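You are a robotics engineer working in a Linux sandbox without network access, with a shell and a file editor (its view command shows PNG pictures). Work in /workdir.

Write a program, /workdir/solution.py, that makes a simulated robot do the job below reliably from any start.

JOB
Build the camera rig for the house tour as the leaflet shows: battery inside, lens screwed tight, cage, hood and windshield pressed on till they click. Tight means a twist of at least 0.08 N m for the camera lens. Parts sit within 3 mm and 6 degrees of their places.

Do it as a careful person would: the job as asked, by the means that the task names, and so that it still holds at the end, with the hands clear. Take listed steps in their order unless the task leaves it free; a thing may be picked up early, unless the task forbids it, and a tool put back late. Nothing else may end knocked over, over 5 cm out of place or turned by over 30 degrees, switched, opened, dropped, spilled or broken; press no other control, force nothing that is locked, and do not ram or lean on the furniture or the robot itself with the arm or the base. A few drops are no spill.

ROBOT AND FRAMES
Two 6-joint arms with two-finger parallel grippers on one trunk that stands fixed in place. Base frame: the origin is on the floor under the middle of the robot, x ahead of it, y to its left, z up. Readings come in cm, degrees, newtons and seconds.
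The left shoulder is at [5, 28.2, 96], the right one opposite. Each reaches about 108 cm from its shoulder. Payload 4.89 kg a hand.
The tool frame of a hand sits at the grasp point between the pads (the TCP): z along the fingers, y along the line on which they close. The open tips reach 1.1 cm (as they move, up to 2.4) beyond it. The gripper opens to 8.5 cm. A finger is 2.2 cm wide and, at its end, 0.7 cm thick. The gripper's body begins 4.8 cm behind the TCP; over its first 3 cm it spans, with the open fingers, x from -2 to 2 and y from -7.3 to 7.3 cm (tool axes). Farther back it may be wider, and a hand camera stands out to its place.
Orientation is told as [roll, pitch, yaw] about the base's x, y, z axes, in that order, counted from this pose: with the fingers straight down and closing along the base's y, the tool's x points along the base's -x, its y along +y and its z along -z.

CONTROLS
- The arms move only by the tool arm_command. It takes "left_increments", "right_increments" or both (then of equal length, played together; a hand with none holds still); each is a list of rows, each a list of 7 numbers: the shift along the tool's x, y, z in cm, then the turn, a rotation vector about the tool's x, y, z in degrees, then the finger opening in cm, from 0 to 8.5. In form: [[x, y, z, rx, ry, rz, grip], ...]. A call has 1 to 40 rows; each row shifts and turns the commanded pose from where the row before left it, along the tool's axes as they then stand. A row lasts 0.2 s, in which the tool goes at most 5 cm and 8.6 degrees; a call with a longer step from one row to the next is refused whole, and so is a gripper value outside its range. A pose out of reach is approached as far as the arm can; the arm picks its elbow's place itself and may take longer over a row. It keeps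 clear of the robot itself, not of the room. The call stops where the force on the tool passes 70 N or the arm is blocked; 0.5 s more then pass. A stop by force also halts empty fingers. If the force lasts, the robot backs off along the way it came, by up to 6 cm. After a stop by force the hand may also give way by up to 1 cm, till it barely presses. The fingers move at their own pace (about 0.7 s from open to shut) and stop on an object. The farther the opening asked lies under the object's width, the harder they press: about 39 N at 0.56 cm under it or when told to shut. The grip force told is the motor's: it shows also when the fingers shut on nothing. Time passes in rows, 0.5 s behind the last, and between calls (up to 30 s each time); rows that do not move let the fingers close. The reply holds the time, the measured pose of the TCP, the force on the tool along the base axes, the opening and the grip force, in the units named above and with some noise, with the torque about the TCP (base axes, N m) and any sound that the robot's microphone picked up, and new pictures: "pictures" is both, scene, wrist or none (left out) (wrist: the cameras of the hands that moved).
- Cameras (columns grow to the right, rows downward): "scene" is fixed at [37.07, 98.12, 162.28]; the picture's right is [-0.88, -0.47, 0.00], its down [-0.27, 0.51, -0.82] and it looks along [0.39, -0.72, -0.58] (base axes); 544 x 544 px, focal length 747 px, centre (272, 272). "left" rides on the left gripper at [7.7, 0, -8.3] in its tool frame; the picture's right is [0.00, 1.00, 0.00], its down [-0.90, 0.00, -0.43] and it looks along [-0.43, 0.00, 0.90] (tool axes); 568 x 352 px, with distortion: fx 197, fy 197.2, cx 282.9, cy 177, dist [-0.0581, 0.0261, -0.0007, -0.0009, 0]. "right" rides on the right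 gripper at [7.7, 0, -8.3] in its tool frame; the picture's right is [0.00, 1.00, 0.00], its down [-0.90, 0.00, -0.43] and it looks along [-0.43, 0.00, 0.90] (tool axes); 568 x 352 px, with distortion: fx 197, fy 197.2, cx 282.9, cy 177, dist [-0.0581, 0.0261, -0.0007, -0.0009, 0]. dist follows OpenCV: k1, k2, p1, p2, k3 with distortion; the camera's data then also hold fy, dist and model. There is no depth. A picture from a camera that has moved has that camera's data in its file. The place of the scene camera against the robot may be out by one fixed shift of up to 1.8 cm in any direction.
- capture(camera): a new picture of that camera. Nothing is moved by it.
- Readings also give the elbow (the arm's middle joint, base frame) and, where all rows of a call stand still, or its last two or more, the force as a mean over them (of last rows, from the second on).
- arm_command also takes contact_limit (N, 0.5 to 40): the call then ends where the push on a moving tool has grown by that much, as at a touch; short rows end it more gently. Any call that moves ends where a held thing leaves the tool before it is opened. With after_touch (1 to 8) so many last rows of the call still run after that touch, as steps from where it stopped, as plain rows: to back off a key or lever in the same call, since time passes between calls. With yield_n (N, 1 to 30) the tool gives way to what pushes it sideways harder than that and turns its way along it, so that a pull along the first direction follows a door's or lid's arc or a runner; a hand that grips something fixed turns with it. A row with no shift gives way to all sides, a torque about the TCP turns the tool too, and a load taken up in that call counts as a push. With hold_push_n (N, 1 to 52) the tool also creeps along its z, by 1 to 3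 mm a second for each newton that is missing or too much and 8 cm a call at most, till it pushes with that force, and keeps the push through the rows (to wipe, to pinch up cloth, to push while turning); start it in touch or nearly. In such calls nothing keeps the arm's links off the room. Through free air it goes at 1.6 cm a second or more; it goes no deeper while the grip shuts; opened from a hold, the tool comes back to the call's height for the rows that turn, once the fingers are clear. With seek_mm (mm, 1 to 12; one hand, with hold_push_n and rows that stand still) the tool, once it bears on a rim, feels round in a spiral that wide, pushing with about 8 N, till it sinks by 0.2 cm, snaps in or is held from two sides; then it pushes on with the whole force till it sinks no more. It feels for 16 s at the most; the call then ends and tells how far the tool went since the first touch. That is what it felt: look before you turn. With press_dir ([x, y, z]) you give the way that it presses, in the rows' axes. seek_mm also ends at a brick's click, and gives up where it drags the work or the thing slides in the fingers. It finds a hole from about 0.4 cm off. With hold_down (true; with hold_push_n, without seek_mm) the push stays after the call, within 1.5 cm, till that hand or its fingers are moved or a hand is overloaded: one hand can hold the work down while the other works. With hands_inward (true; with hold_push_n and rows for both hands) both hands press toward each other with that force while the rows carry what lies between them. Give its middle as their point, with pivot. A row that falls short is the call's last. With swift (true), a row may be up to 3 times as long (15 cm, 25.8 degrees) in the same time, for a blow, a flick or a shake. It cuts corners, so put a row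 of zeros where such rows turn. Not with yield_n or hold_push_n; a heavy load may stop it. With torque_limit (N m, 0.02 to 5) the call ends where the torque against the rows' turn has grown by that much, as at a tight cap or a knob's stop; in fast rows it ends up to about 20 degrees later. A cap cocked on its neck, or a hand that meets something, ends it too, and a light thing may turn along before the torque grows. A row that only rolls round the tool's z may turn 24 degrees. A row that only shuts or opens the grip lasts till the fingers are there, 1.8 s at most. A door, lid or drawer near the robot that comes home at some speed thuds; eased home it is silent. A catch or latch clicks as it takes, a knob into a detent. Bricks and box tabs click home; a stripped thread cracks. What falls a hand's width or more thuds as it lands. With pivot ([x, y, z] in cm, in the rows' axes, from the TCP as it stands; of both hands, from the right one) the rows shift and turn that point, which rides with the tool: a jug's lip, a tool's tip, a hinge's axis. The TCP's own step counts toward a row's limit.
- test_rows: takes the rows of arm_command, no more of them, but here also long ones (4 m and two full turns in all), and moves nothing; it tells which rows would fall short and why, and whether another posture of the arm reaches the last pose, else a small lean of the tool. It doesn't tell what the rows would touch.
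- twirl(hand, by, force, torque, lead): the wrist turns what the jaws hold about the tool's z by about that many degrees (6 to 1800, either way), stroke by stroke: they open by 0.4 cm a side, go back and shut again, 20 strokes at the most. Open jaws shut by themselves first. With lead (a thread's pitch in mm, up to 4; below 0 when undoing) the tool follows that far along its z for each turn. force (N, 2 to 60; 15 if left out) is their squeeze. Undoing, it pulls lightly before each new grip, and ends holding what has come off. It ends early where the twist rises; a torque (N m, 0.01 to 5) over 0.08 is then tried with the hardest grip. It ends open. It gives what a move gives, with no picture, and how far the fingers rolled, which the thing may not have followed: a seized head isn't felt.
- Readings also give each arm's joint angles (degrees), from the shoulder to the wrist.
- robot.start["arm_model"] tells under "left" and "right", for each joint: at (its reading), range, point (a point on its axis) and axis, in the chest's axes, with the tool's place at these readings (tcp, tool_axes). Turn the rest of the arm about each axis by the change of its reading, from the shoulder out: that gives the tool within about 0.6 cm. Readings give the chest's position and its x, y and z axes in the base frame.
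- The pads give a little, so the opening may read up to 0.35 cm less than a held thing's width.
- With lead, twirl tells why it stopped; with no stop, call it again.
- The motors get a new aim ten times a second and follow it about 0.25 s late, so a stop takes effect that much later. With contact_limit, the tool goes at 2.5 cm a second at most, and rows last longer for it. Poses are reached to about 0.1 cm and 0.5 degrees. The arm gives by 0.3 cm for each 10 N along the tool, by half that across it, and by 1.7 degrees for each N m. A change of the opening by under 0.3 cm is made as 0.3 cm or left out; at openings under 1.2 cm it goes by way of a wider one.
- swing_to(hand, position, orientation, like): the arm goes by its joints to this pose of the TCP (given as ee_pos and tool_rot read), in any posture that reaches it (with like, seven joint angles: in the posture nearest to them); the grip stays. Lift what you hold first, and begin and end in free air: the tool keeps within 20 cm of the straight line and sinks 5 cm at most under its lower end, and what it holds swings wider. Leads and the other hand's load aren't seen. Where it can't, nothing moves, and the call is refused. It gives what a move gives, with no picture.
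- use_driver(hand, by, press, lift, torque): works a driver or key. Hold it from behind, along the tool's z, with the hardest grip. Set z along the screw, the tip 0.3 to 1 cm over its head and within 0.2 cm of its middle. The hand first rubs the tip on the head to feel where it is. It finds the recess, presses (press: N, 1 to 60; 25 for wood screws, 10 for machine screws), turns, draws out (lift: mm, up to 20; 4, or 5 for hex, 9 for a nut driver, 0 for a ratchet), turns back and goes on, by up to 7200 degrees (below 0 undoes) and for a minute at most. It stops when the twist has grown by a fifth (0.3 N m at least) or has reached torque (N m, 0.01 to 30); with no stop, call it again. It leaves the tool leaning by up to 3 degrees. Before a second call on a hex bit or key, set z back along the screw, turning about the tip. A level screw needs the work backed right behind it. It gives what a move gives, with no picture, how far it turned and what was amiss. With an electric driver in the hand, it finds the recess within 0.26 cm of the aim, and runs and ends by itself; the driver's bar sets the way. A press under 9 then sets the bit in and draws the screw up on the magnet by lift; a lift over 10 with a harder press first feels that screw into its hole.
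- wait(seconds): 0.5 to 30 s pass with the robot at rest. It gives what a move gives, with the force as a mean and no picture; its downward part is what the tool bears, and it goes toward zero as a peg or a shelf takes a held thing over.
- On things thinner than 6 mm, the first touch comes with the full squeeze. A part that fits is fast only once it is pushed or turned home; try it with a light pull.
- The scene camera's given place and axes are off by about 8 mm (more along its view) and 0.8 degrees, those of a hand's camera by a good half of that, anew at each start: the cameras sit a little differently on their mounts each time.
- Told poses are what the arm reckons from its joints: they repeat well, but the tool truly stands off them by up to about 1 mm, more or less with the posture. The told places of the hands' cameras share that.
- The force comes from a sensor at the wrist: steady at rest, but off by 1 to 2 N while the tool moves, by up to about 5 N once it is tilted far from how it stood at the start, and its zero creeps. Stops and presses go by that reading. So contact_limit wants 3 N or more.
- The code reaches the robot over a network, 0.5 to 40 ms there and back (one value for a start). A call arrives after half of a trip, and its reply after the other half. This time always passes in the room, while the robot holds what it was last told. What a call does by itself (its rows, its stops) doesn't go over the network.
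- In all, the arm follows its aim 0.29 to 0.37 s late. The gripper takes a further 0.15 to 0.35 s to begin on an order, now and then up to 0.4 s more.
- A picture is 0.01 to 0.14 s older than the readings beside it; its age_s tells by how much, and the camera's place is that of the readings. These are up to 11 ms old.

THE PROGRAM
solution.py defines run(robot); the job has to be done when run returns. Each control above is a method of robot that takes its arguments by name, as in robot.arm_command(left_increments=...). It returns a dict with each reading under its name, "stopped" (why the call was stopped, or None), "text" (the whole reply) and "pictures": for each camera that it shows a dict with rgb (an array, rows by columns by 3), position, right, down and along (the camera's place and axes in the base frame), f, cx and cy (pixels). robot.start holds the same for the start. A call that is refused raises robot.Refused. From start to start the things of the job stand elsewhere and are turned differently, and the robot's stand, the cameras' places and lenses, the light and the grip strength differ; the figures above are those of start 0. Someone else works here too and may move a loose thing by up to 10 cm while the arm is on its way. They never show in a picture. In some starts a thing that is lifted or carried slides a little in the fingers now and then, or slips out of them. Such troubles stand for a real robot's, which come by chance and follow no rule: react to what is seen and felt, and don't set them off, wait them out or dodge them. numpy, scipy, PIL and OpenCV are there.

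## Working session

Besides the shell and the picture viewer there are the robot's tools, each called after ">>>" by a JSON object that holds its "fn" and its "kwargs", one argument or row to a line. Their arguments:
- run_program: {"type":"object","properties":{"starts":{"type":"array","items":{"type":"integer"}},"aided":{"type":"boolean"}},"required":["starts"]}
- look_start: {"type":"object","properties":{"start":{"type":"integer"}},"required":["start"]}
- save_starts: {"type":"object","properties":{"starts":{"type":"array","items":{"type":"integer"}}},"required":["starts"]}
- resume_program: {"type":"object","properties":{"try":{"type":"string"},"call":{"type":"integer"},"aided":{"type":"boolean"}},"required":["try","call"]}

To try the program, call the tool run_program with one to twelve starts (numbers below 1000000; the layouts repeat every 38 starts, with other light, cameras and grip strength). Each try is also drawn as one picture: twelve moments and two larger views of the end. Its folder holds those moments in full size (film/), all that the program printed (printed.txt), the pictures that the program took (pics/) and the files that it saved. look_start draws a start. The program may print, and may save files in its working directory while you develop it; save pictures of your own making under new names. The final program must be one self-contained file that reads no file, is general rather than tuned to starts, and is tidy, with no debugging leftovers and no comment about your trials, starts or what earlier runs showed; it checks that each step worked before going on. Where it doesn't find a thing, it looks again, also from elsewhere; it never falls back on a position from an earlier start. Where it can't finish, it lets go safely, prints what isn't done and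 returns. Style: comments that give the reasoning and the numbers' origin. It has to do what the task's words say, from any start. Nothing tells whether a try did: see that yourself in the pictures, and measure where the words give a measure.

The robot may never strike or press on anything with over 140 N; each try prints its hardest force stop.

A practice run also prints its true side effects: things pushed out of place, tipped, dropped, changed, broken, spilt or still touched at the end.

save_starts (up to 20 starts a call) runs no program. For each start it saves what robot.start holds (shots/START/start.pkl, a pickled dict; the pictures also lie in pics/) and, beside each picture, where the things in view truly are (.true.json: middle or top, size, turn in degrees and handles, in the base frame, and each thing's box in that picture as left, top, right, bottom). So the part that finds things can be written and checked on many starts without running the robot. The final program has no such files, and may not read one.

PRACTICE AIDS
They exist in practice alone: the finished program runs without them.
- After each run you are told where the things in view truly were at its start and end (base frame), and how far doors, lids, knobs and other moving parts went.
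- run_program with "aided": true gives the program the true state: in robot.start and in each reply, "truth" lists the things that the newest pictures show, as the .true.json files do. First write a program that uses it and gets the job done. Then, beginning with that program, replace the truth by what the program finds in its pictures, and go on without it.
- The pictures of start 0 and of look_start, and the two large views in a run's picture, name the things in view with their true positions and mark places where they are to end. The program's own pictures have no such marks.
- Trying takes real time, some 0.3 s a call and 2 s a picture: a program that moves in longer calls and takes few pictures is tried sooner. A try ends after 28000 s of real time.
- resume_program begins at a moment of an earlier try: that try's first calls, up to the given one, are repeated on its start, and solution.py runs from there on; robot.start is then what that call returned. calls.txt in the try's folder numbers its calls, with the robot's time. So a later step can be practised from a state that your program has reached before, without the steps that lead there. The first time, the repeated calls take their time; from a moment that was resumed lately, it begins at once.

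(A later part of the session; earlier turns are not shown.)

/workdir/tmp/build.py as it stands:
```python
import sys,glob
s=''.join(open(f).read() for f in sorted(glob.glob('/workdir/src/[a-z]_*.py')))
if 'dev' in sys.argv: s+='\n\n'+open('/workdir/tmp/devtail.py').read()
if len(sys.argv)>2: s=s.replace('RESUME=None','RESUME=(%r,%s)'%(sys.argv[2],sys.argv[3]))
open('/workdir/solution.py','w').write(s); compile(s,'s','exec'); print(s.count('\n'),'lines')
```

```bash
cd /workdir && python tmp/build.py dev && grep -n "FOAM_OFF" solution.py | head; wc -l solution.py; python -m py_compile solution.py && echo ok; grep -rn "FOAM_OFF" src | head
```

```text
2768 lines
2768 solution.py
ok
```

>>> {"fn": "run_program", "kwargs": {
  "starts": [167,168,169,170,171,172]
}}

```text
start 167: the program ran to its end; ended at 840 s after 349 calls; force stops 0; side effects: none; picture: runs/083_start167/film.png
truly, at the start (base frame, cm): tripod grip middle [79.0, 1.2, 79.0], turned -13.0 degrees; battery pack middle [95.9, 39.3, 77.9], turned -67.0 degrees; video camera middle [74.0, 37.7, 76.6], turned -168.0 degrees; video light middle [85.5, -15.9, 78.0], turned -54.0 degrees; light filter middle [78.9, -33.0, 77.4], turned -90.0 degrees; microphone middle [101.4, -23.5, 78.0], turned -6.0 degrees; camera cage middle [93.8, 28.2, 77.4], turned 41.0 degrees; camera lens middle [70.8, -16.0, 75.5], turned 93.0 degrees; lens hood middle [97.1, -29.7, 75.8], turned 119.0 degrees; foam windshield middle [101.4, -38.5, 76.9], turned 95.0 degrees; parts board middle [86.0, -25.5, 75.2], turned -90.0 degrees
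truly, at the end (base frame, cm): tripod grip middle [79.8, 1.3, 79.0], turned -90.0 degrees; video camera middle [77.5, 1.3, 89.0], turned -90.0 degrees; video light middle [77.5, -5.6, 89.4], turned -89.0 degrees; light filter middle [76.5, -5.7, 91.4], turned -89.0 degrees; microphone middle [77.7, 8.0, 90.3], turned 40.0 degrees; camera cage middle [77.7, 1.3, 85.4], turned -90.0 degrees; camera lens middle [74.6, 1.3, 89.6], turned 90.0 degrees; lens hood middle [72.7, 1.3, 89.6], turned -89.0 degrees; foam windshield middle [77.7, 8.0, 93.3], turned 126.0 degrees
Done.
calls 349 890s cpu 148s 434 MB

start 168: the program ran to its end; ended at 1861 s after 824 calls; force stops 0; side effects: none; picture: runs/083_start168/film.png
truly, at the start (base frame, cm): tripod grip middle [82.7, 3.7, 79.0], turned -95.0 degrees; battery pack middle [69.3, 47.3, 74.9], turned 11.0 degrees; video camera middle [69.5, 34.8, 76.6], turned 89.0 degrees; video light middle [81.2, -23.0, 78.0], turned 127.0 degrees; light filter middle [73.9, -33.0, 77.4], turned -90.0 degrees; microphone middle [82.4, -12.3, 78.0], turned 106.0 degrees; camera cage middle [84.9, 24.9, 77.4], turned -10.0 degrees; camera lens middle [65.6, -12.9, 75.5], turned 86.0 degrees; lens hood middle [92.0, -18.0, 75.8], turned 148.0 degrees; foam windshield middle [63.8, -24.5, 75.7], turned 90.0 degrees; parts board middle [79.4, 30.5, 75.0], turned -89.0 degrees
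truly, at the end (base frame, cm): tripod grip middle [78.9, 0.1, 79.0], turned -91.0 degrees; video camera middle [76.5, 0.2, 89.0], turned -91.0 degrees; video light middle [76.4, -6.8, 89.4], turned -91.0 degrees; light filter middle [79.3, -7.4, 74.1], turned 145.0 degrees; microphone middle [84.2, -7.5, 75.1], turned 168.0 degrees; camera cage middle [76.8, 0.1, 85.4], turned -91.0 degrees; camera lens middle [73.7, 0.2, 89.6], turned -91.0 degrees; lens hood middle [71.8, 0.2, 89.6], turned -91.0 degrees; foam windshield middle [63.8, -24.5, 75.7], turned 90.0 degrees
Looking again, since the cage has slipped out of the left hand.
Looking again, since the cage is caught on something.
Looking again, since the filter seems no longer to be where it was.
Looking again, since the filter has slipped out of the right hand.
Looking again, since the filter has slipped out of the right hand.
Looking again, since no grasp brings the filter to its place.
Looking again, since no grasp brings the filter to its place.
Looking again, since no grasp brings the filter to its place.
Looking again, since no grasp brings the filter to its place.
Looking again, since no grasp brings the filter to its place.
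Looking again, since no grasp brings the filter to its place.
Looking again, since no grasp brings the filter to its place.
Giving up, since no grasp brings the filter to its place.
Not done: filter, microphone, windshield
calls 824 1589s cpu 315s 629 MB

start 169: the program ran to its end; ended at 931 s after 389 calls; force stops 0; side effects: none; picture: runs/083_start169/film.png
truly, at the start (base frame, cm): tripod grip middle [80.4, 5.3, 79.0], turned 23.0 degrees; battery pack middle [69.7, 38.9, 77.9], turned 166.0 degrees; video camera middle [93.4, 33.2, 76.4], turned 2.0 degrees; video light middle [87.4, -14.9, 78.0], turned -10.0 degrees; light filter middle [72.3, -31.7, 77.4], turned -93.0 degrees; microphone middle [82.9, -38.1, 78.0], turned -5.0 degrees; camera cage middle [79.2, 17.3, 76.0], turned 7.0 degrees; camera lens middle [90.4, -35.3, 76.3], turned -58.0 degrees; lens hood middle [70.9, -21.8, 75.8], turned -169.0 degrees; foam windshield middle [96.5, -22.3, 76.9], turned 7.0 degrees; parts board middle [79.4, 33.5, 75.0], turned -90.0 degrees; parts board middle [79.8, -24.6, 75.2], turned -93.0 degrees
truly, at the end (base frame, cm): tripod grip middle [78.7, 0.1, 79.0], turned -89.0 degrees; video camera middle [76.4, 0.1, 89.0], turned -89.0 degrees; video light middle [76.5, -6.8, 89.4], turned -89.0 degrees; light filter middle [75.6, -6.8, 91.4], turned 91.0 degrees; microphone middle [76.6, 6.7, 90.3], turned 133.0 degrees; camera cage middle [76.6, 0.1, 85.4], turned -89.0 degrees; camera lens middle [73.6, 0.1, 89.6], turned -89.0 degrees; lens hood middle [71.7, 0.0, 89.6], turned -89.0 degrees; foam windshield middle [76.6, 6.7, 93.3], turned 7.0 degrees; parts board middle [79.4, 33.5, 75.0], turned -90.0 degrees
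Done.
calls 389 968s cpu 171s 449 MB

start 170: the program ran to its end; ended at 942 s after 362 calls; force stops 0; side effects: none; picture: runs/083_start170/film.png
truly, at the start (base frame, cm): tripod grip middle [67.7, 4.1, 79.0], turned 140.0 degrees; battery pack middle [92.9, 19.8, 77.9], turned 31.0 degrees; video camera middle [67.5, 26.2, 76.2], turned 8.0 degrees; video light middle [70.5, -4.9, 76.7], turned 13.0 degrees; light filter middle [71.9, -32.4, 77.4], turned -89.0 degrees; microphone middle [94.9, -28.9, 78.0], turned -76.0 degrees; camera cage middle [95.7, 34.6, 77.4], turned 55.0 degrees; camera lens middle [66.5, -37.6, 75.9], turned -38.0 degrees; lens hood middle [88.9, -31.3, 75.8], turned 10.0 degrees; foam windshield middle [95.7, -18.8, 76.9], turned -82.0 degrees; parts board middle [83.3, 30.6, 75.0], turned -90.0 degrees; parts board middle [78.8, -24.7, 75.2], turned -89.0 degrees
truly, at the end (base frame, cm): tripod grip middle [73.7, 12.1, 79.0], turned -89.0 degrees; video camera middle [71.5, 12.1, 89.0], turned -89.0 degrees; video light middle [71.5, 5.2, 89.4], turned -91.0 degrees; light filter middle [70.5, 5.2, 91.4], turned 89.0 degrees; microphone middle [71.6, 18.8, 90.3], turned -23.0 degrees; camera cage middle [71.7, 12.1, 85.4], turned -89.0 degrees; lens hood middle [66.7, 12.1, 89.6], turned -89.0 degrees; foam windshield middle [71.6, 18.8, 93.3], turned -59.0 degrees
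Done.
calls 362 1011s cpu 188s 437 MB

start 171: the program ran to its end; ended at 914 s after 367 calls; force stops 0; side effects: none; picture: runs/083_start171/film.png
truly, at the start (base frame, cm): tripod grip middle [70.7, 1.2, 79.0], turned -180.0 degrees; battery pack middle [74.2, 30.4, 77.9], turned 176.0 degrees; video camera middle [65.5, 19.3, 76.4], turned -70.0 degrees; video light middle [66.0, -28.0, 77.2], turned -64.0 degrees; light filter middle [74.2, -32.8, 77.4], turned -89.0 degrees; microphone middle [86.4, -14.6, 78.8], turned -89.0 degrees; camera cage middle [84.3, 22.6, 77.4], turned -52.0 degrees; camera lens middle [70.6, -34.8, 76.3], turned -79.0 degrees; lens hood middle [92.8, -13.4, 75.6], turned -126.0 degrees; foam windshield middle [66.9, -8.8, 75.7], turned -165.0 degrees; parts board middle [79.3, 30.6, 75.0], turned -90.0 degrees; parts board middle [81.2, -25.2, 75.2], turned -89.0 degrees
truly, at the end (base frame, cm): tripod grip middle [79.0, 0.0, 79.0], turned -89.0 degrees; video camera middle [76.6, 0.0, 89.0], turned -89.0 degrees; video light middle [76.8, -7.0, 89.4], turned -89.0 degrees; light filter middle [75.9, -7.0, 91.4], turned -89.0 degrees; microphone middle [76.7, 6.6, 90.3], turned -112.0 degrees; camera cage middle [76.9, -0.1, 85.4], turned -89.0 degrees; camera lens middle [73.8, -0.1, 89.6], turned -89.0 degrees; lens hood middle [71.9, -0.1, 89.6], turned -89.0 degrees; foam windshield middle [76.7, 6.6, 93.3], turned 19.0 degrees
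Done.
calls 367 945s cpu 162s 435 MB

start 172: the program ran to its end; ended at 992 s after 418 calls; force stops 0; side effects: none; picture: runs/083_start172/film.png
truly, at the start (base frame, cm): tripod grip middle [73.6, -1.4, 79.0], turned 4.0 degrees; battery pack middle [66.5, 22.9, 77.1], turned 16.0 degrees; video camera middle [88.2, 22.5, 76.6], turned 80.0 degrees; video light middle [90.2, -21.1, 78.0], turned 129.0 degrees; light filter middle [70.1, -31.3, 77.4], turned -99.0 degrees; microphone middle [74.5, -18.2, 78.8], turned 49.0 degrees; camera cage middle [92.1, 40.5, 77.4], turned -154.0 degrees; camera lens middle [77.0, -13.5, 76.3], turned 5.0 degrees; lens hood middle [65.6, -17.5, 75.5], turned -7.0 degrees; foam windshield middle [95.1, -18.3, 76.9], turned -91.0 degrees; parts board middle [78.3, -25.0, 75.2], turned -99.0 degrees
truly, at the end (base frame, cm): tripod grip middle [79.0, 0.4, 79.0], turned -90.0 degrees; video camera middle [76.7, 0.4, 89.0], turned -90.0 degrees; video light middle [76.7, -6.5, 89.4], turned -90.0 degrees; light filter middle [75.7, -6.4, 91.4], turned 90.0 degrees; microphone middle [76.9, 7.0, 90.3], turned 147.0 degrees; camera cage middle [76.9, 0.4, 85.4], turned -90.0 degrees; camera lens middle [73.8, 0.4, 89.6], turned 90.0 degrees; lens hood middle [71.9, 0.4, 89.6], turned -90.0 degrees; foam windshield middle [76.9, 7.0, 93.3], turned -107.0 degrees
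Looking again, since the fingers did not close on the hood as they should.
Done.
calls 418 1037s cpu 161s 546 MB
```

View /workdir/runs/083_start168/film.png

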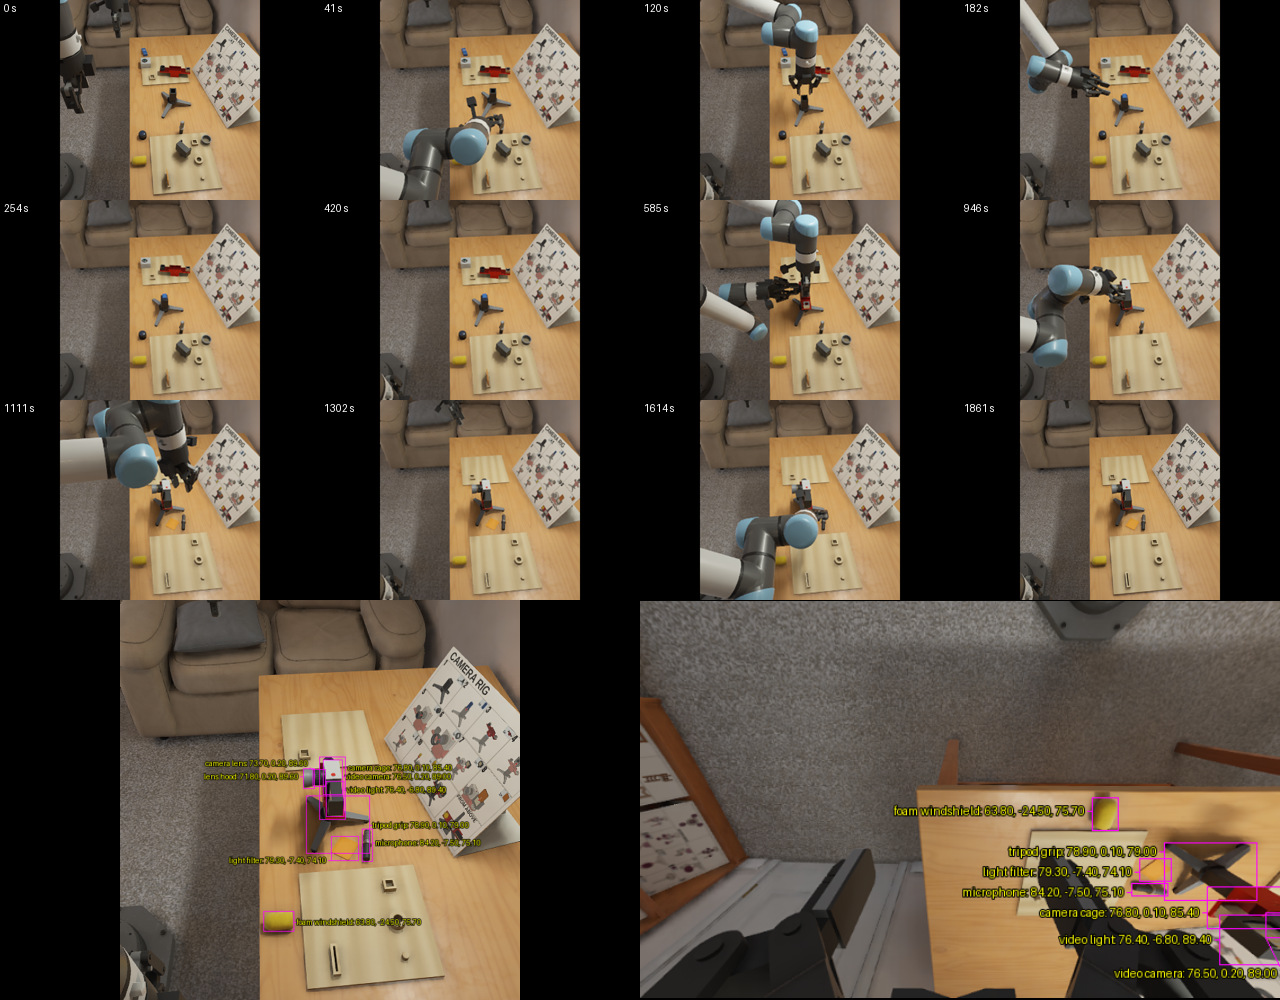

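```bash
cd /workdir && ls runs/083_start168 && wc -l runs/083_start168/log.txt && grep -n -i -E "filter|Looking" runs/083_start168/log.txt | cut -c1-220 | head -120
```

```text
calls.txt
film
film.png
log.txt
pics
printed.txt
rec.pkl
solution.py
states.pkl
195 runs/083_start168/log.txt
10:31 find filter 0.72 [ 73.85 -32.99  77.34] [-0.   -0.07  1.  ]
34:84 !! Looking again, since the cage has slipped out of the left hand.
43:137 !! Looking again, since the cage is caught on something.
102:336 plan filter right w0.3 lean 4 final 810s
104:342 plan filter right w0.3 lean 0 final 824s
105:344 !! Looking again, since the filter seems no longer to be where it was.
112:395 plan filter right w0.3 lean 4 final 915s
114:399 plan filter right w0.3 lean 0 final 925s
116:405  closed filter 0.29
117:406 plan filter right held final 933s
119:408 !! Looking again, since the filter has slipped out of the right hand.
126:455  UNSEATED filter [-0.01  0.01  0.   -0.03 -0.01 -0.04] 0.19 g-2.8 [-0.15  0.12  3.81 -0.86  0.45 -4.16] 0.35 g-2.9
127:455 find filter 0.66 [ 81.07 -18.18  74.88] [0.   1.   0.02]
129:455 plan filter right w4.6 lean 1 final 1030s
132:468  closed filter 4.61
133:469 plan filter right held final 1051s
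135:471 !! Looking again, since the filter has slipped out of the right hand.
142:512  UNSEATED filter [-0.03 -0.01 -0.   -0.01 -0.02 -0.06] 0.19 g-2.8 [-0.01  0.15  3.75  1.17 -1.45 -3.05] 0.33 g-2.9
143:512 find filter 0.84 [79.3  -7.3  74.14] [ 0.01  1.   -0.02]
144:512 !! Looking again, since no grasp brings the filter to its place.
151:556 !! Looking again, since no grasp brings the filter to its place.
158:602 !! Looking again, since no grasp brings the filter to its place.
165:642 !! Looking again, since no grasp brings the filter to its place.
172:688 !! Looking again, since no grasp brings the filter to its place.
179:736 !! Looking again, since no grasp brings the filter to its place.
186:781 !! Looking again, since no grasp brings the filter to its place.
193:823 !! Giving up, since no grasp brings the filter to its place.
194:824 !! Not done: filter, microphone, windshield
```

```bash
cd /workdir && sed -n 1,152p runs/083_start168/log.txt | cut -c1-200
```

```text
31 find leaflet 0.90 [109.11  10.14  87.3 ] [-0.  0.  1.]
31 find left board 0.81 [79.42 30.51 74.99] [-0.  0.  1.]
31 find right board 0.81 [ 81.03 -25.48  75.19] [-0. -0.  1.]
31 find tripod 0.82 [82.54  3.73 79.2 ] [-0.  0.  1.]
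31 find cage 0.75 [84.84 24.99 77.25] [-0.  0.  1.]
31 find camera 0.81 [69.38 34.86 76.61] [-0.    0.02  1.  ]
31 find light 0.79 [ 81.19 -22.95  77.9 ] [-0.  0.  1.]
31 find windshield 0.73 [ 63.96 -24.53  75.66] [-0.05  1.    0.03]
31 find battery 0.90 [69.22 47.32 74.68] [0.   1.   0.02]
31 find filter 0.72 [ 73.85 -32.99  77.34] [-0.   -0.07  1.  ]
31 find microphone 0.82 [ 82.37 -12.26  77.93] [-0.  0.  1.]
31 find lens 0.70 [ 65.62 -12.85  75.49] [-0. -0.  1.]
31 find hood 0.69 [ 91.98 -17.95  75.64] [-0.01  0.    1.  ]
31 eyes [-0.1   0.17  0.41 -0.28  0.02 -0.64] [ 0.2  -0.14  0.48  0.16 -0.05 -0.03] 147s
31 plan tripod left w3.0 lean 0 final 151s
35  confirm [-0.09 -0.13 -0.01 -0.02  0.01  0.02] 0.81
39  closed tripod 3.0
40 plan tripod left held final 174s
43  load [ 0.09 -0.   -0.11 -0.   -0.19  0.  ] 0.83
45    > arm_command l {'contact_limit': 3.5} [0.0, -0.6, -3.5] ['stopped in row 9 (left hand']
48 plan battery left w2.4 lean 29 final 186s
51  confirm [-0.12  0.1   0.01  0.74 -0.12  0.07] 0.94
55  closed battery 2.4
56 plan battery left held final 195s
63  load [ 0.05  0.1  -0.15  1.14 -0.62 -0.33] 0.95 host [ 0.02  0.02  0.13 -0.05 -0.02 -0.01] 0.90 rel [ 0.06  0.22  7.5   1.39 -0.44 -0.43]
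66  load [ 0.02 -0.02  0.01 -0.15  0.1   0.06] 0.94 host [ 0.01  0.01  0.03 -0.04 -0.01 -0.02] 0.86 rel [-0.03 -0.05  5.12 -0.12 -0.18  0.06]
68   at [ 0.01 -0.06  2.07 -0.12 -0.18  0.06]
72  SEATED battery [-0.03  0.01  0.01  0.01 -0.02 -0.04] 0.81 g0.9 [-0.02  0.03  0.02  0.26 -0.17 -0.42] 0.81 g0.9
72 plan cage left w4.0 lean 0 final 243s
77  confirm [-0.05 -0.1  -0.   -0.07  0.    0.06] 0.86
81  closed cage 3.96
82 plan cage left held final 259s
83    > arm_command l {} [-0.5, 0.1, -1.1] ['stopped in row 5 (left hand): the held thing left the tool; the commanded pose is now the measured one']
84 !! Looking again, since the cage has slipped out of the left hand.
124  SEATED battery [-0.02 -0.01  0.01 -0.   -0.01 -0.04] 0.86 g1.3 [-0.04  0.02  0.04  0.12  0.1  -0.46] 0.85 g1.2
124  UNSEATED cage [-0.03 -0.02  0.02 -0.16  0.    0.26] 0.17 g-2.7 [-0.01 -0.29  0.59 -4.82  0.04 -0.05] 0.19 g-2.7
124 find cage 0.75 [84.97 25.73 77.26] [-0. -0.  1.]
124 plan cage left w4.0 lean 0 final 329s
129  confirm [-0.07 -0.08 -0.   -0.14 -0.03 -0.03] 0.88
133  closed cage 3.96
134    > arm_command l {'contact_limit': 15} [-0.1, 0.0, 0.0] ['stopped in row 5 (left hand']
135    > arm_command l {'contact_limit': 8} [1.0, -0.1, 0.5] ['stopped in row 4 (left hand']
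137 !! Looking again, since the cage is caught on something.
182  SEATED battery [-0.02 -0.01  0.01  0.   -0.01 -0.02] 0.85 g1.2 [-0.06 -0.01  0.02  0.02  0.22  0.16] 0.87 g1.2
182 find cage 0.76 [84.65 24.06 77.26] [-0. -0.  1.]
182 plan cage left w4.0 lean 0 final 416s
187  confirm [-0.09 -0.12  0.01 -0.11 -0.01  0.  ] 0.88
191  closed cage 3.96
192 plan cage left held final 433s
200  load [ 0.02  0.04 -0.45  0.46  0.26  0.16] 0.87 host [ 0.03 -0.02 -0.07  0.02 -0.07 -0.15] 0.87 rel [-0.1   0.19  3.76  0.36  0.01  0.6 ]
203  load [-0.02 -0.02 -0.02 -0.3   0.07 -0.02] 0.86 host [-0.01  0.01  0.09 -0.06  0.04  0.09] 0.86 rel [-0.1   0.01  1.43  0.13  0.12 -0.14]
205    > arm_command l {'contact_limit': 10} [-0.5, -0.1, 1.0] ['stopped in row 17 (left hand']
205   at [-0.04  0.01  0.18  0.43  0.02 -0.04]
206    > arm_command l {'contact_limit': 24.0} [-3.4, -0.1, 1.5] ['heard: snap', 'stopped in row 24 (left hand']
206   at [-0.05  0.01  0.07  0.13 -0.08 -0.24]
210  SEATED cage
210 plan camera right w5.6 lean 59 final 467s
216  confirm [-0.01  0.07  0.    0.09 -0.04 -0.09] 0.85
221  closed camera 5.59
222 plan camera right held final 482s
227  load [-0.03 -0.23  0.03 -1.19  0.67  0.12] 0.79 host [-0.01  0.    0.08  0.01 -0.05  0.01] 0.82 rel [-0.03  3.76  0.15 -1.38  0.83  0.08]
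230  load [-0.04 -0.    0.02  0.01  0.05 -0.04] 0.82 host [-0.01  0.    0.07 -0.04 -0.03  0.  ] 0.81 rel [-0.03  1.52  0.02  0.18 -0.09  0.07]
232    > arm_command r {'contact_limit': 10} [0.4, -2.7, 1.8] ['stopped in row 16 (right hand']
232   at [-0.04  0.07 -0.01  0.28 -0.04  0.15]
236  SEATED camera [-0.04  0.03 -0.    0.05 -0.12  0.02] 0.84 g0.7 [-0.04  0.05 -0.01  0.22 -0.07  0.1 ] 0.84 g0.7
236 plan lens right w3.3 lean 1 final 512s
241  confirm [ 0.04  0.02  0.01  0.16  0.38 -0.46] 0.75
245  closed lens 3.29
246 plan lens right held final 524s
252  load [ 0.01  0.08  0.07 -0.11 -0.39 -0.  ] 0.72 host [ 0.02  0.06  0.    0.03 -0.65 -0.02] 0.79 rel [ 0.01  0.2   3.61 -0.24 -1.11 -0.  ]
256  closed camera 5.59
259  load [-0.03 -0.03 -0.    0.19  0.46 -0.  ] 0.70 host [ 0.    0.06  0.03 -0.01 -0.37  0.01] 0.78 rel [-0.01  0.06  1.01  0.18  0.81 -0.  ]
261    > arm_command r {'contact_limit': 7} [-1.4, -3.3, 1.8] ['stopped in row 12 (right hand']
261   at [ 0.04 -0.07  0.16 -0.27  0.03 -0.  ]
263    > arm_command r {'contact_limit': 4} [-1.4, -3.6, 1.1] ['stopped in row 6 (right hand']
263   at [ 0.12  0.03  0.23 -0.06 -0.35  0.  ]
265    > twirl r {'hand': 'right', 'by': 360, 'force': 20, 'torque': 0.15, 'lead': 1} [-1.5, -4.1, 0.9] ['fingers rolled: 360.0', 'strokes: 4']
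266    > twirl r {'hand': 'right', 'by': 360, 'force': 20, 'torque': 0.15, 'lead': 1} [-1.2, -3.8, 0.6] ['fingers rolled: 360.0', 'strokes: 4']
267    > twirl r {'hand': 'right', 'by': 360, 'force': 20, 'torque': 0.15, 'lead': 1} [-1.1, -3.8, 0.7] ['fingers rolled: 253.0', 'strokes: 4', 'stopped: the twist at the wrist rose to the torque aske
273  SEATED lens
273 plan hood right w4.1 lean 1 final 667s
280  confirm [ 0.03  0.07  0.07  0.32 -0.28 -7.83] 0.73
284  closed hood 4.08
285 plan hood right held final 686s
292  load [ 0.03  0.02  0.22  0.54 -0.07 -0.01] 0.68 host [ 0.03 -0.    0.05  0.07  0.04 -0.01] 0.71 rel [-0.07  0.04  3.79  0.88 -0.08 -0.  ]
296  closed camera 5.59
299  load [ 0.02  0.06 -0.02  0.47 -0.21  0.  ] 0.69 host [ 0.05 -0.01  0.04 -0.19 -0.07 -0.01] 0.72 rel [-0.07  0.08  1.03  0.89 -0.48 -0.  ]
301    > arm_command r {'contact_limit': 7} [-2.5, -3.3, 1.2] ['stopped in row 12 (right hand']
301   at [-0.03  0.05  0.01  0.05  0.23  0.  ]
302    > arm_command r {'contact_limit': 19.0} [-3.1, -2.4, -0.4] ['heard: snap', 'stopped in row 22 (right hand']
302   at [ 0.    0.08 -0.51  0.22 -0.04  0.  ]
308  SEATED hood
308 plan light right w2.2 lean 0 final 754s
314  confirm [-0.04 -0.04  0.    0.17 -0.15  0.2 ] 0.79
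318  closed light 2.16
319 plan light right held final 772s
327  load [-0.09 -0.09 -0.01  0.49  0.08 -0.21] 0.81 host [ 0.01  0.03 -0.03 -0.04  0.    0.17] 0.91 rel [ 0.07 -0.18  4.57  0.58  0.17 -0.45]
330  load [-0.02 -0.04  0.01 -0.19  0.13  0.16] 0.80 host [-0.01  0.02 -0.03 -0.03 -0.01  0.  ] 0.87 rel [ 0.07 -0.01  1.94 -0.09  0.38  0.41]
332    > arm_command r {'contact_limit': 7} [0.1, -0.5, 0.8] ['stopped in row 20 (right hand']
332   at [ 0.03  0.02 -0.04 -0.09  0.38 -0.09]
336  SEATED light [ 0.06  0.02 -0.07  0.1   0.07 -0.02] 0.78 g0.9 [ 0.05  0.04 -0.11  0.21  0.1   0.09] 0.78 g1.0
336 plan filter right w0.3 lean 4 final 810s
342  confirm [ 0.   -0.09  0.03  3.86 -0.37 -0.39] 0.79
342 plan filter right w0.3 lean 0 final 824s
344 !! Looking again, since the filter seems no longer to be where it was.
395  SEATED battery
395  SEATED cage
395  SEATED camera [-0.04  0.05 -0.05  0.23  0.04  0.17] 0.79 g0.9 [-0.05  0.1  -0.09  1.12  0.49  0.33] 0.79 g0.9
395  SEATED lens
395  SEATED hood
395  SEATED light [ 0.02  0.01 -0.07  0.05  0.06  0.02] 0.79 g1.3 [ 0.01  0.02 -0.1   0.08  0.07  0.  ] 0.78 g1.3
395 plan filter right w0.3 lean 4 final 915s
399  confirm [ 0.09 -0.05  0.04  4.12 -0.08  0.07] 0.83
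399 plan filter right w0.3 lean 0 final 925s
401  confirm [-0.04  0.16  0.04  0.    0.    0.  ] 0.69
405  closed filter 0.29
406 plan filter right held final 933s
407    > arm_command r {} [-0.2, -1.0, -0.3] ['heard: thud', 'stopped in row 15 (right hand): the held thing left the tool; the commanded pose is now the measured one']
408 !! Looking again, since the filter has slipped out of the right hand.
455  SEATED battery
455  SEATED cage
455  SEATED camera [-0.04  0.05 -0.04  0.19  0.    0.16] 0.79 g0.9 [-0.05  0.1  -0.08  1.2   0.49  0.32] 0.80 g0.9
455  SEATED lens
455  SEATED hood
455  SEATED light [ 0.02  0.01 -0.07  0.07  0.04  0.01] 0.79 g1.3 [ 0.02  0.03 -0.1   0.16  0.01 -0.01] 0.79 g1.3
455  UNSEATED filter [-0.01  0.01  0.   -0.03 -0.01 -0.04] 0.19 g-2.8 [-0.15  0.12  3.81 -0.86  0.45 -4.16] 0.35 g-2.9
455 find filter 0.66 [ 81.07 -18.18  74.88] [0.   1.   0.02]
455 find microphone 0.82 [84.22 -7.49 75.07] [-0.15  0.99 -0.02]
455 plan filter right w4.6 lean 1 final 1030s
459  confirm [-0.    0.01 -0.04  0.13  0.4  -0.15] 0.66
463    > arm_command r {'contact_limit': 3.5} [0.3, -1.1, 0.2] ['stopped in row 11 (right hand']
468  closed filter 4.61
469 plan filter right held final 1051s
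470    > arm_command r {} [-0.3, -1.4, -0.1] ['heard: thud', 'stopped in row 13 (right hand): the held thing left the tool; the commanded pose is now the measured one']
471 !! Looking again, since the filter has slipped out of the right hand.
512  SEATED battery
512  SEATED cage
512  SEATED camera [-0.04  0.05 -0.04  0.18  0.07  0.16] 0.78 g0.9 [-0.06  0.1  -0.08  1.19  0.65  0.37] 0.78 g0.9
512  SEATED lens
512  SEATED hood
512  SEATED light [ 0.02  0.01 -0.07  0.05  0.07  0.02] 0.78 g1.3 [ 0.02  0.02 -0.09  0.07  0.07 -0.03] 0.78 g1.3
512  UNSEATED filter [-0.03 -0.01 -0.   -0.01 -0.02 -0.06] 0.19 g-2.8 [-0.01  0.15  3.75  1.17 -1.45 -3.05] 0.33 g-2.9
512 find filter 0.84 [79.3  -7.3  74.14] [ 0.01  1.   -0.02]
512 !! Looking again, since no grasp brings the filter to its place.
556  SEATED battery
556  SEATED cage
556  SEATED camera [-0.04  0.05 -0.04  0.15  0.04  0.17] 0.79 g1.0 [-0.06  0.09 -0.08  1.08  0.45  0.33] 0.79 g0.9
556  SEATED lens
556  SEATED hood
556  SEATED light [ 0.03  0.01 -0.07  0.07  0.06  0.01] 0.79 g1.3 [ 0.02  0.02 -0.1   0.15  0.04  0.01] 0.79 g1.3
556 !! Looking again, since no grasp brings the filter to its place.
602  SEATED battery
```

```bash
cd /workdir && cat src/l_plan.py
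```

```text
# ----------------------------------------------------------------------------------------------
# Planning: where the rig is built, and by which grasps and resting places a part gets onto it
# ----------------------------------------------------------------------------------------------

# While lens and hood go on, the other hand holds the camera from above, across its sides. Its own
# camera then stands out in front and sees the mount.
HOLD = frame((0, 1.6, 1.6), -Y, Z)
REGRASP = 2.0       # the cost of setting a part down on the way, on the scale of the grasps' costs
WOBBLE = 0.3        # what is added for each cm that its middle is then over the table
CATCH = 90          # degrees that the lens is turned in one grip, for its thread to catch


def will_do(part, grasps):
    """Which grasps will do for mounting. The lens is turned about the hand's axis; the fingertips
    must pass the tray's wall, yet reach well onto the barrel, which ends at 2.36 cm. The foam is
    led only if it is held near its mouth."""
    if part.name == "lens":
        aside = (grasps[..., :2, 3] * grasps[..., :2, 0]).sum(-1)   # the jaws centre the other way
        tips = grasps[..., 2, 3] - fingertip(3.3)
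        return ((angle_between(grasps[..., :3, 2], -Z) < 4) & (np.abs(aside) < 0.3)
                & (tips > 0.55) & (tips < 1.6))
    return finger_bulk(2.5).at(grasps).reach(-Z) > (-3.0 if part.squeeze else -np.inf)


def leaning(leans):
    """Orientations of the tool that lean by these angles: to eight sides, and rolled four ways."""
    return (turn(Z, range(0, 360, 45))[:, None, None] @ turn(X, leans)[:, None]
            @ turn(Z, range(0, 360, 90)) @ pose(axes=FINGERS_DOWN)).reshape(-1, 4, 4)


class Planner(Bench):
    def rig_place(self):
        """Between the boards, facing the robot and near the table's edge, since the wrist of the
        level hand that screws the lens on hangs low; not over parts that are picked up later."""
        xs, ys, yaws = np.meshgrid(self.edge + np.arange(9, 24), np.arange(-14, 17.0),
                                   np.arange(-105, -59, 15))
        poses = pose(np.stack([xs, ys, 0 * xs + TABLE_TOP], -1)) @ turn(Z, yaws)
        poses = np.concatenate([poses.reshape(-1, 4, 4), [self.tripod.pose]])
        x, y, _ = poses[:, :3, 3].T
        yaw = angle_about(Z, X, poses[:, :3, 0])
        later = sum((part.bulk.at(part.pose) for part in self.parts[5:] if part.pose is not None),
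                    NOTHING)
        feet = self.tripod.bulk.at(poses).clearance(self.clutter(self.table, self.tripod))
        shade = crate(19, (-6, 2), (0, 22)).at(poses).clearance(later, 8)
        screwing = (poses @ self.cage.seat @ self.camera.seat @ self.lens.seat
                    @ shift(z=3) @ turn(X, 180))
        rolling = drum(10.5, (-14.5, -8.5))     # the hand's camera, as the hand rolls
        level = np.array([hand.room(screwing, rolling, self.clutter(*self.parts[:5]))
                          for hand in self.hands])
        cost = (((x - 77) / 8) ** 2 + (y / 12) ** 2 + (wrap(yaw + 85) / 20) ** 2
                + (8 - shade) ** 2 / 25 + 2 * (2 - feet) ** 2
                + (2 - np.maximum(level, -1) + 3 * (level < 0.6)).sum(0))
        cost[:-1] += 0.5 + 100 * (feet[:-1] < 0.3)      # a move has to be worth it
        return poses[cost[:-1].argmin() if self.tripod in self.loads else cost.argmin()]

    def ground_under(self, spot):
        """The height of the table, or of a board or its socket, at this spot."""
        eye = np.r_[spot[:2], TABLE_TOP + 3]
        return eye[2] - self.clutter(self.leaflet, *self.parts).cast(eye, -Z[None])[0]

    def openness(self, part, places):
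        """How far these places on the table are from all that stands up, to 13 cm."""
        return crate(0, 0, (2, 20)).at(pose(places)).clearance(
            self.clutter(part, self.table, *self.boards), 13)

    def rests(self, part, stances):
        """Yields spot by spot, the near and roomy first, the part's poses in these stances."""
        xs, ys, zs = np.meshgrid(np.arange(62, 90, 1.5), np.arange(-50, 51, 1.5),
                                 (TABLE_TOP, BOARD_TOP))
        places = np.stack([xs, ys, zs], -1).reshape(-1, 3)
        radius = part.shape.radius + 0.3
        borne = np.zeros(len(places), bool)
        for thing, margin in ((self.table, radius + 3),
                              *((board, radius) for board in self.boards)):
            local = apply(inv(thing.pose), places)
            borne |= ((np.abs(local[:, :2]) < thing.shape.high[:2] - margin).all(1)
                      & (np.abs(local[:, 2] - 0.8 * (thing in self.boards)) < 0.4))
        places = places[borne]
        places = places[
            drum(radius, (0.3, 12)).at(pose(places)).clearance(self.clutter(part)) > 0.1]
        merit = self.openness(part, places) - 0.12 * np.linalg.norm(places - part.middle, axis=1)
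        stances = pose(-apply(stances, part.shape.middle[None])[:, 0] * [1, 1, 0]) @ stances
        stances[:, 2, 3] += 0.3 * (part.name == "filter") - lowest(part.shape, stances)
        while merit.max(initial=-np.inf) > -np.inf:
            best = places[merit.argmax()]
            yield pose(best) @ stances
            merit[np.linalg.norm(places - best, axis=1) < 10] = -np.inf

    def access(self, hand, part, grip, T, wanted, seated):
        """For each wanted grasp: the cost of gripping or letting go while the part is at T
        (infinite where it cannot be done), and which of its equal poses there is best for it."""
        places = T @ part.symmetries
        poses = places[:, None] @ grip.poses
        obstacles = self.clutter(part)
        lift = (part.rim + HOVER) * (T[:3, :3] @ part.way) if seated else HOVER * Z
        lean = angle_between(poses[..., :3, 2], -Z) / 90
        cost = np.where(wanted & (lean < 1.07), 0.8 * lean ** 2, np.inf)
        if seated:
            cost[:, ~will_do(part, grip.poses)] = np.inf
        if seated and part in (self.lens, self.hood):
            obstacles += hand_bulk(7).at(self.camera.pose @ HOLD @ shift(z=-2))
            askew = angle_between(grip.poses[:, :3, 2], -Z)
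            cost += np.abs(poses[..., 2, 0]) + askew / 20       # the two cameras see crosswise
            if part is self.lens:
                cost += hand.strain(hand.kin.inverse(poses @ turn(Z, CATCH))).reshape(cost.shape)
        cost += hand.strain(hand.kin.inverse(poses)).reshape(cost.shape)
        for moved, more in ((poses, NOTHING), (poses @ shift(z=-BACK / 2), NOTHING),
                            (poses @ shift(z=-BACK), part.bulk.at(T)),
                            (pose(lift / 2) @ poses, NOTHING), (pose(lift) @ poses, NOTHING)):
            open_ = np.isfinite(cost)
            gaps = hand.room(moved[open_], grip.bulk, obstacles + more)
            cost[open_] += np.where(gaps > 0.1, 0.12 / np.maximum(gaps, 0.1) - 0.06, np.inf)
        return cost.min(0), places[cost.argmin(0)]

    def rest_for(self, hand, stances):
        """Where the held part is best set down just as it is held, with its middle low; a little
        over the ground, if the fingers reach past it. None if it cannot be done."""
        part, grip = hand.load, Grip(hand.width, hand.grasp[None], np.zeros(1))
        for spare in (0, 0.7, 1.4):
            for rests in itertools.islice(self.rests(part, stances), 12):
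                costs, places = zip(*(self.access(hand, part, grip, T, True, False)
                                      for T in shift(z=spare) @ rests))
                costs = np.ravel(costs) + WOBBLE * apply(rests, part.shape.middle[None])[:, 0, 2]
                if np.isfinite(costs.min()):
                    return places[costs.argmin()][0]
        return None

    def plan(self, part, goal):
        """The first leg of the cheapest way to bring the part to the goal: the hand, its Grip, the
        TCP's pose for picking up, the pose to take the part to, and whether that is the goal.
        None if there is no way from where the part is."""
        options = [(hand, grip) for hand in self.hands for grip in part.grips]
        options += [(hand, Grip(hand.width, hand.grasp[None], np.zeros(1)))
                    for hand in self.hands if hand.load is part]
        grasps = [(hand, grip, G) for hand, grip in options for G in grip.poses]
        holds = np.concatenate([grip.costs for _, grip in options])
        every, held = np.isfinite(holds), part in self.loads

        def access(T, wanted, seated=False):
            masks = np.split(wanted, np.cumsum([len(grip.poses) for _, grip in options]))
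            results = [self.access(hand, part, grip, T, mask, seated)
                       for (hand, grip), mask in zip(options, masks)]
            return [np.concatenate(column) for column in zip(*results)]

        if held:
            here, starts = np.r_[holds[:-1] + np.inf, 0], [part.pose] * len(holds)
        else:
            here, starts = access(part.pose, every, part.lodged)
        there, ends = access(goal, every, part is not self.tripod)
        if part.slack:
            short = pose(part.slack * part.way)
            cost, places = access(goal @ short, np.isinf(there), True)
            ends = np.where(np.isinf(there)[:, None, None], places @ inv(short), ends)
            there = np.minimum(there, cost + 1)
        if np.isinf(there).all():
            raise Trouble(f"no hand gets to the place of the {part.name}")
        to_go, costs, places, wobble = there, [], [], []
        spots = self.rests(part, part.steady) if np.isfinite(here).any() else ()
        for spot, rests in enumerate(spots):
            # A part that is in hand goes on as it is if it can; a dear way does if it has to.
            if (here + holds + to_go).min() < (20 if held and spot == 0 else 6 if spot < 4 else 99):
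                break
            for T in rests:
                cost, place = access(T, every)
                costs.append(cost)
                places.append(place)
                wobble.append(WOBBLE * (apply(T, part.shape.middle)[2] - TABLE_TOP))
            to_go = there
            for _ in range(3):      # Bellman-Ford, for ways with up to three new grasps
                via = costs + ((costs + holds + to_go).min(1) + REGRASP + wobble)[:, None]
                to_go = np.minimum(there, via.min(0))
        total = here + holds + to_go
        best = total.argmin()
        if np.isinf(total[best]):
            return None
        (hand, grip, G), final = grasps[best], there[best] <= to_go[best]
        end = ends[best] if final else places[via[:, best].argmin()][best]
        return hand, grip, starts[best] @ G, end, final

    def touch(self, spot, leans, stops):
        """The hand, and its pose, that best put the shut fingertips on a spot from above, or None.
        It needs room at each of the stops: pairs of an offset and of the obstacles there."""
        poses = leaning(leans)
        tips = apply(turn(Z, [0, 180]) @ shift(z=fingertip(0)), PAD_SHAPE.hull).reshape(-1, 3)
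        tips = apply(poses, tips)
        low = tips[..., 2:] < tips[..., 2:].min(1, keepdims=True) + 0.05
        poses = pose(spot - (tips * low).sum(1) / low.sum(1)) @ poses
        stroke, best = unit(stops[-1][0] * [1, 1, 0]), (None, np.inf)
        for hand in self.hands:
            distance, angle = gap(hand.T, poses)
            cost = (poses[:, 2, 2] + hand.strain(hand.kin.inverse(poses))
                    + angle / 2000 + distance / 100
                    + np.abs(poses[:, :3, 0] @ stroke) / 3)     # the fingers' backs push squarely
            for offset, obstacles in stops:
                open_ = np.flatnonzero(np.isfinite(cost))
                gaps = hand.room(pose(offset) @ poses[open_], hand_bulk(0), obstacles)
                cost[open_[gaps < 0.25]] = np.inf
            if cost.min() < best[1]:
                best = (hand, poses[cost.argmin()]), cost.min()
        return best[0]

    def plan_shove(self, part):
        """The hand, its pose on the ground behind the part, and its stroke; or None."""
        circle = turn(Z, range(0, 360, 20))[:, :3, 0]
        moves = np.vstack([length * circle for length in (3, 5, 7)])
        others, everything = self.clutter(part), self.clutter()
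        level = BOARD_TOP if lowest(part.shape, part.pose) > BOARD_TOP - 0.35 else TABLE_TOP
        # Things that are as near as the pictures err count as touched, not as in the way.
        gaps = np.array([part.bulk.at(pose(share * moves + 0.4 * Z) @ part.pose).clearance(others)
                         for share in np.linspace(0, 1, 6)])
        places = np.c_[(part.middle + moves)[:, :2], np.full(len(moves), level)]
        free = (gaps.min(0) > min(gaps[0, 0], 0) - 0.15) & (places[:, 0] > self.edge + 6)
        round_it = crate(0, 0, (0.5, 2)).at(
            pose(places[:, None] + (part.shape.radius + 1) * circle))
        merit = (self.openness(part, places) - 0.3 * np.maximum(places[:, 0] - 85, 0)
                 + 20 * (round_it.clearance(others) > 0).reshape(len(moves), -1).mean(1))
        for place in part.shoved_from:
            merit += np.minimum(np.linalg.norm((places - place)[:, :2], axis=1), 8)
        for move in moves[free][np.argsort(-merit[free])]:
            way = unit(move)
            spot = part.middle - way * (part.bulk.at(part.pose).reach(-way) + way @ part.middle + 2)
            spot[2] = max(level, self.ground_under(spot))
            stroke = move + 1.3 * way
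            stops = [(0.4 * Z, everything), (HOVER * Z, everything), (stroke + HOVER * Z, others)]
            stops += [(share * stroke + 0.4 * Z, others) for share in (0.25, 0.5, 0.75, 1)]
            found = spot[2] < BOARD_TOP + 0.1 and self.touch(spot, (0, 25, 45, 65), stops)
            if found:
                return *found, stroke
        return None
```

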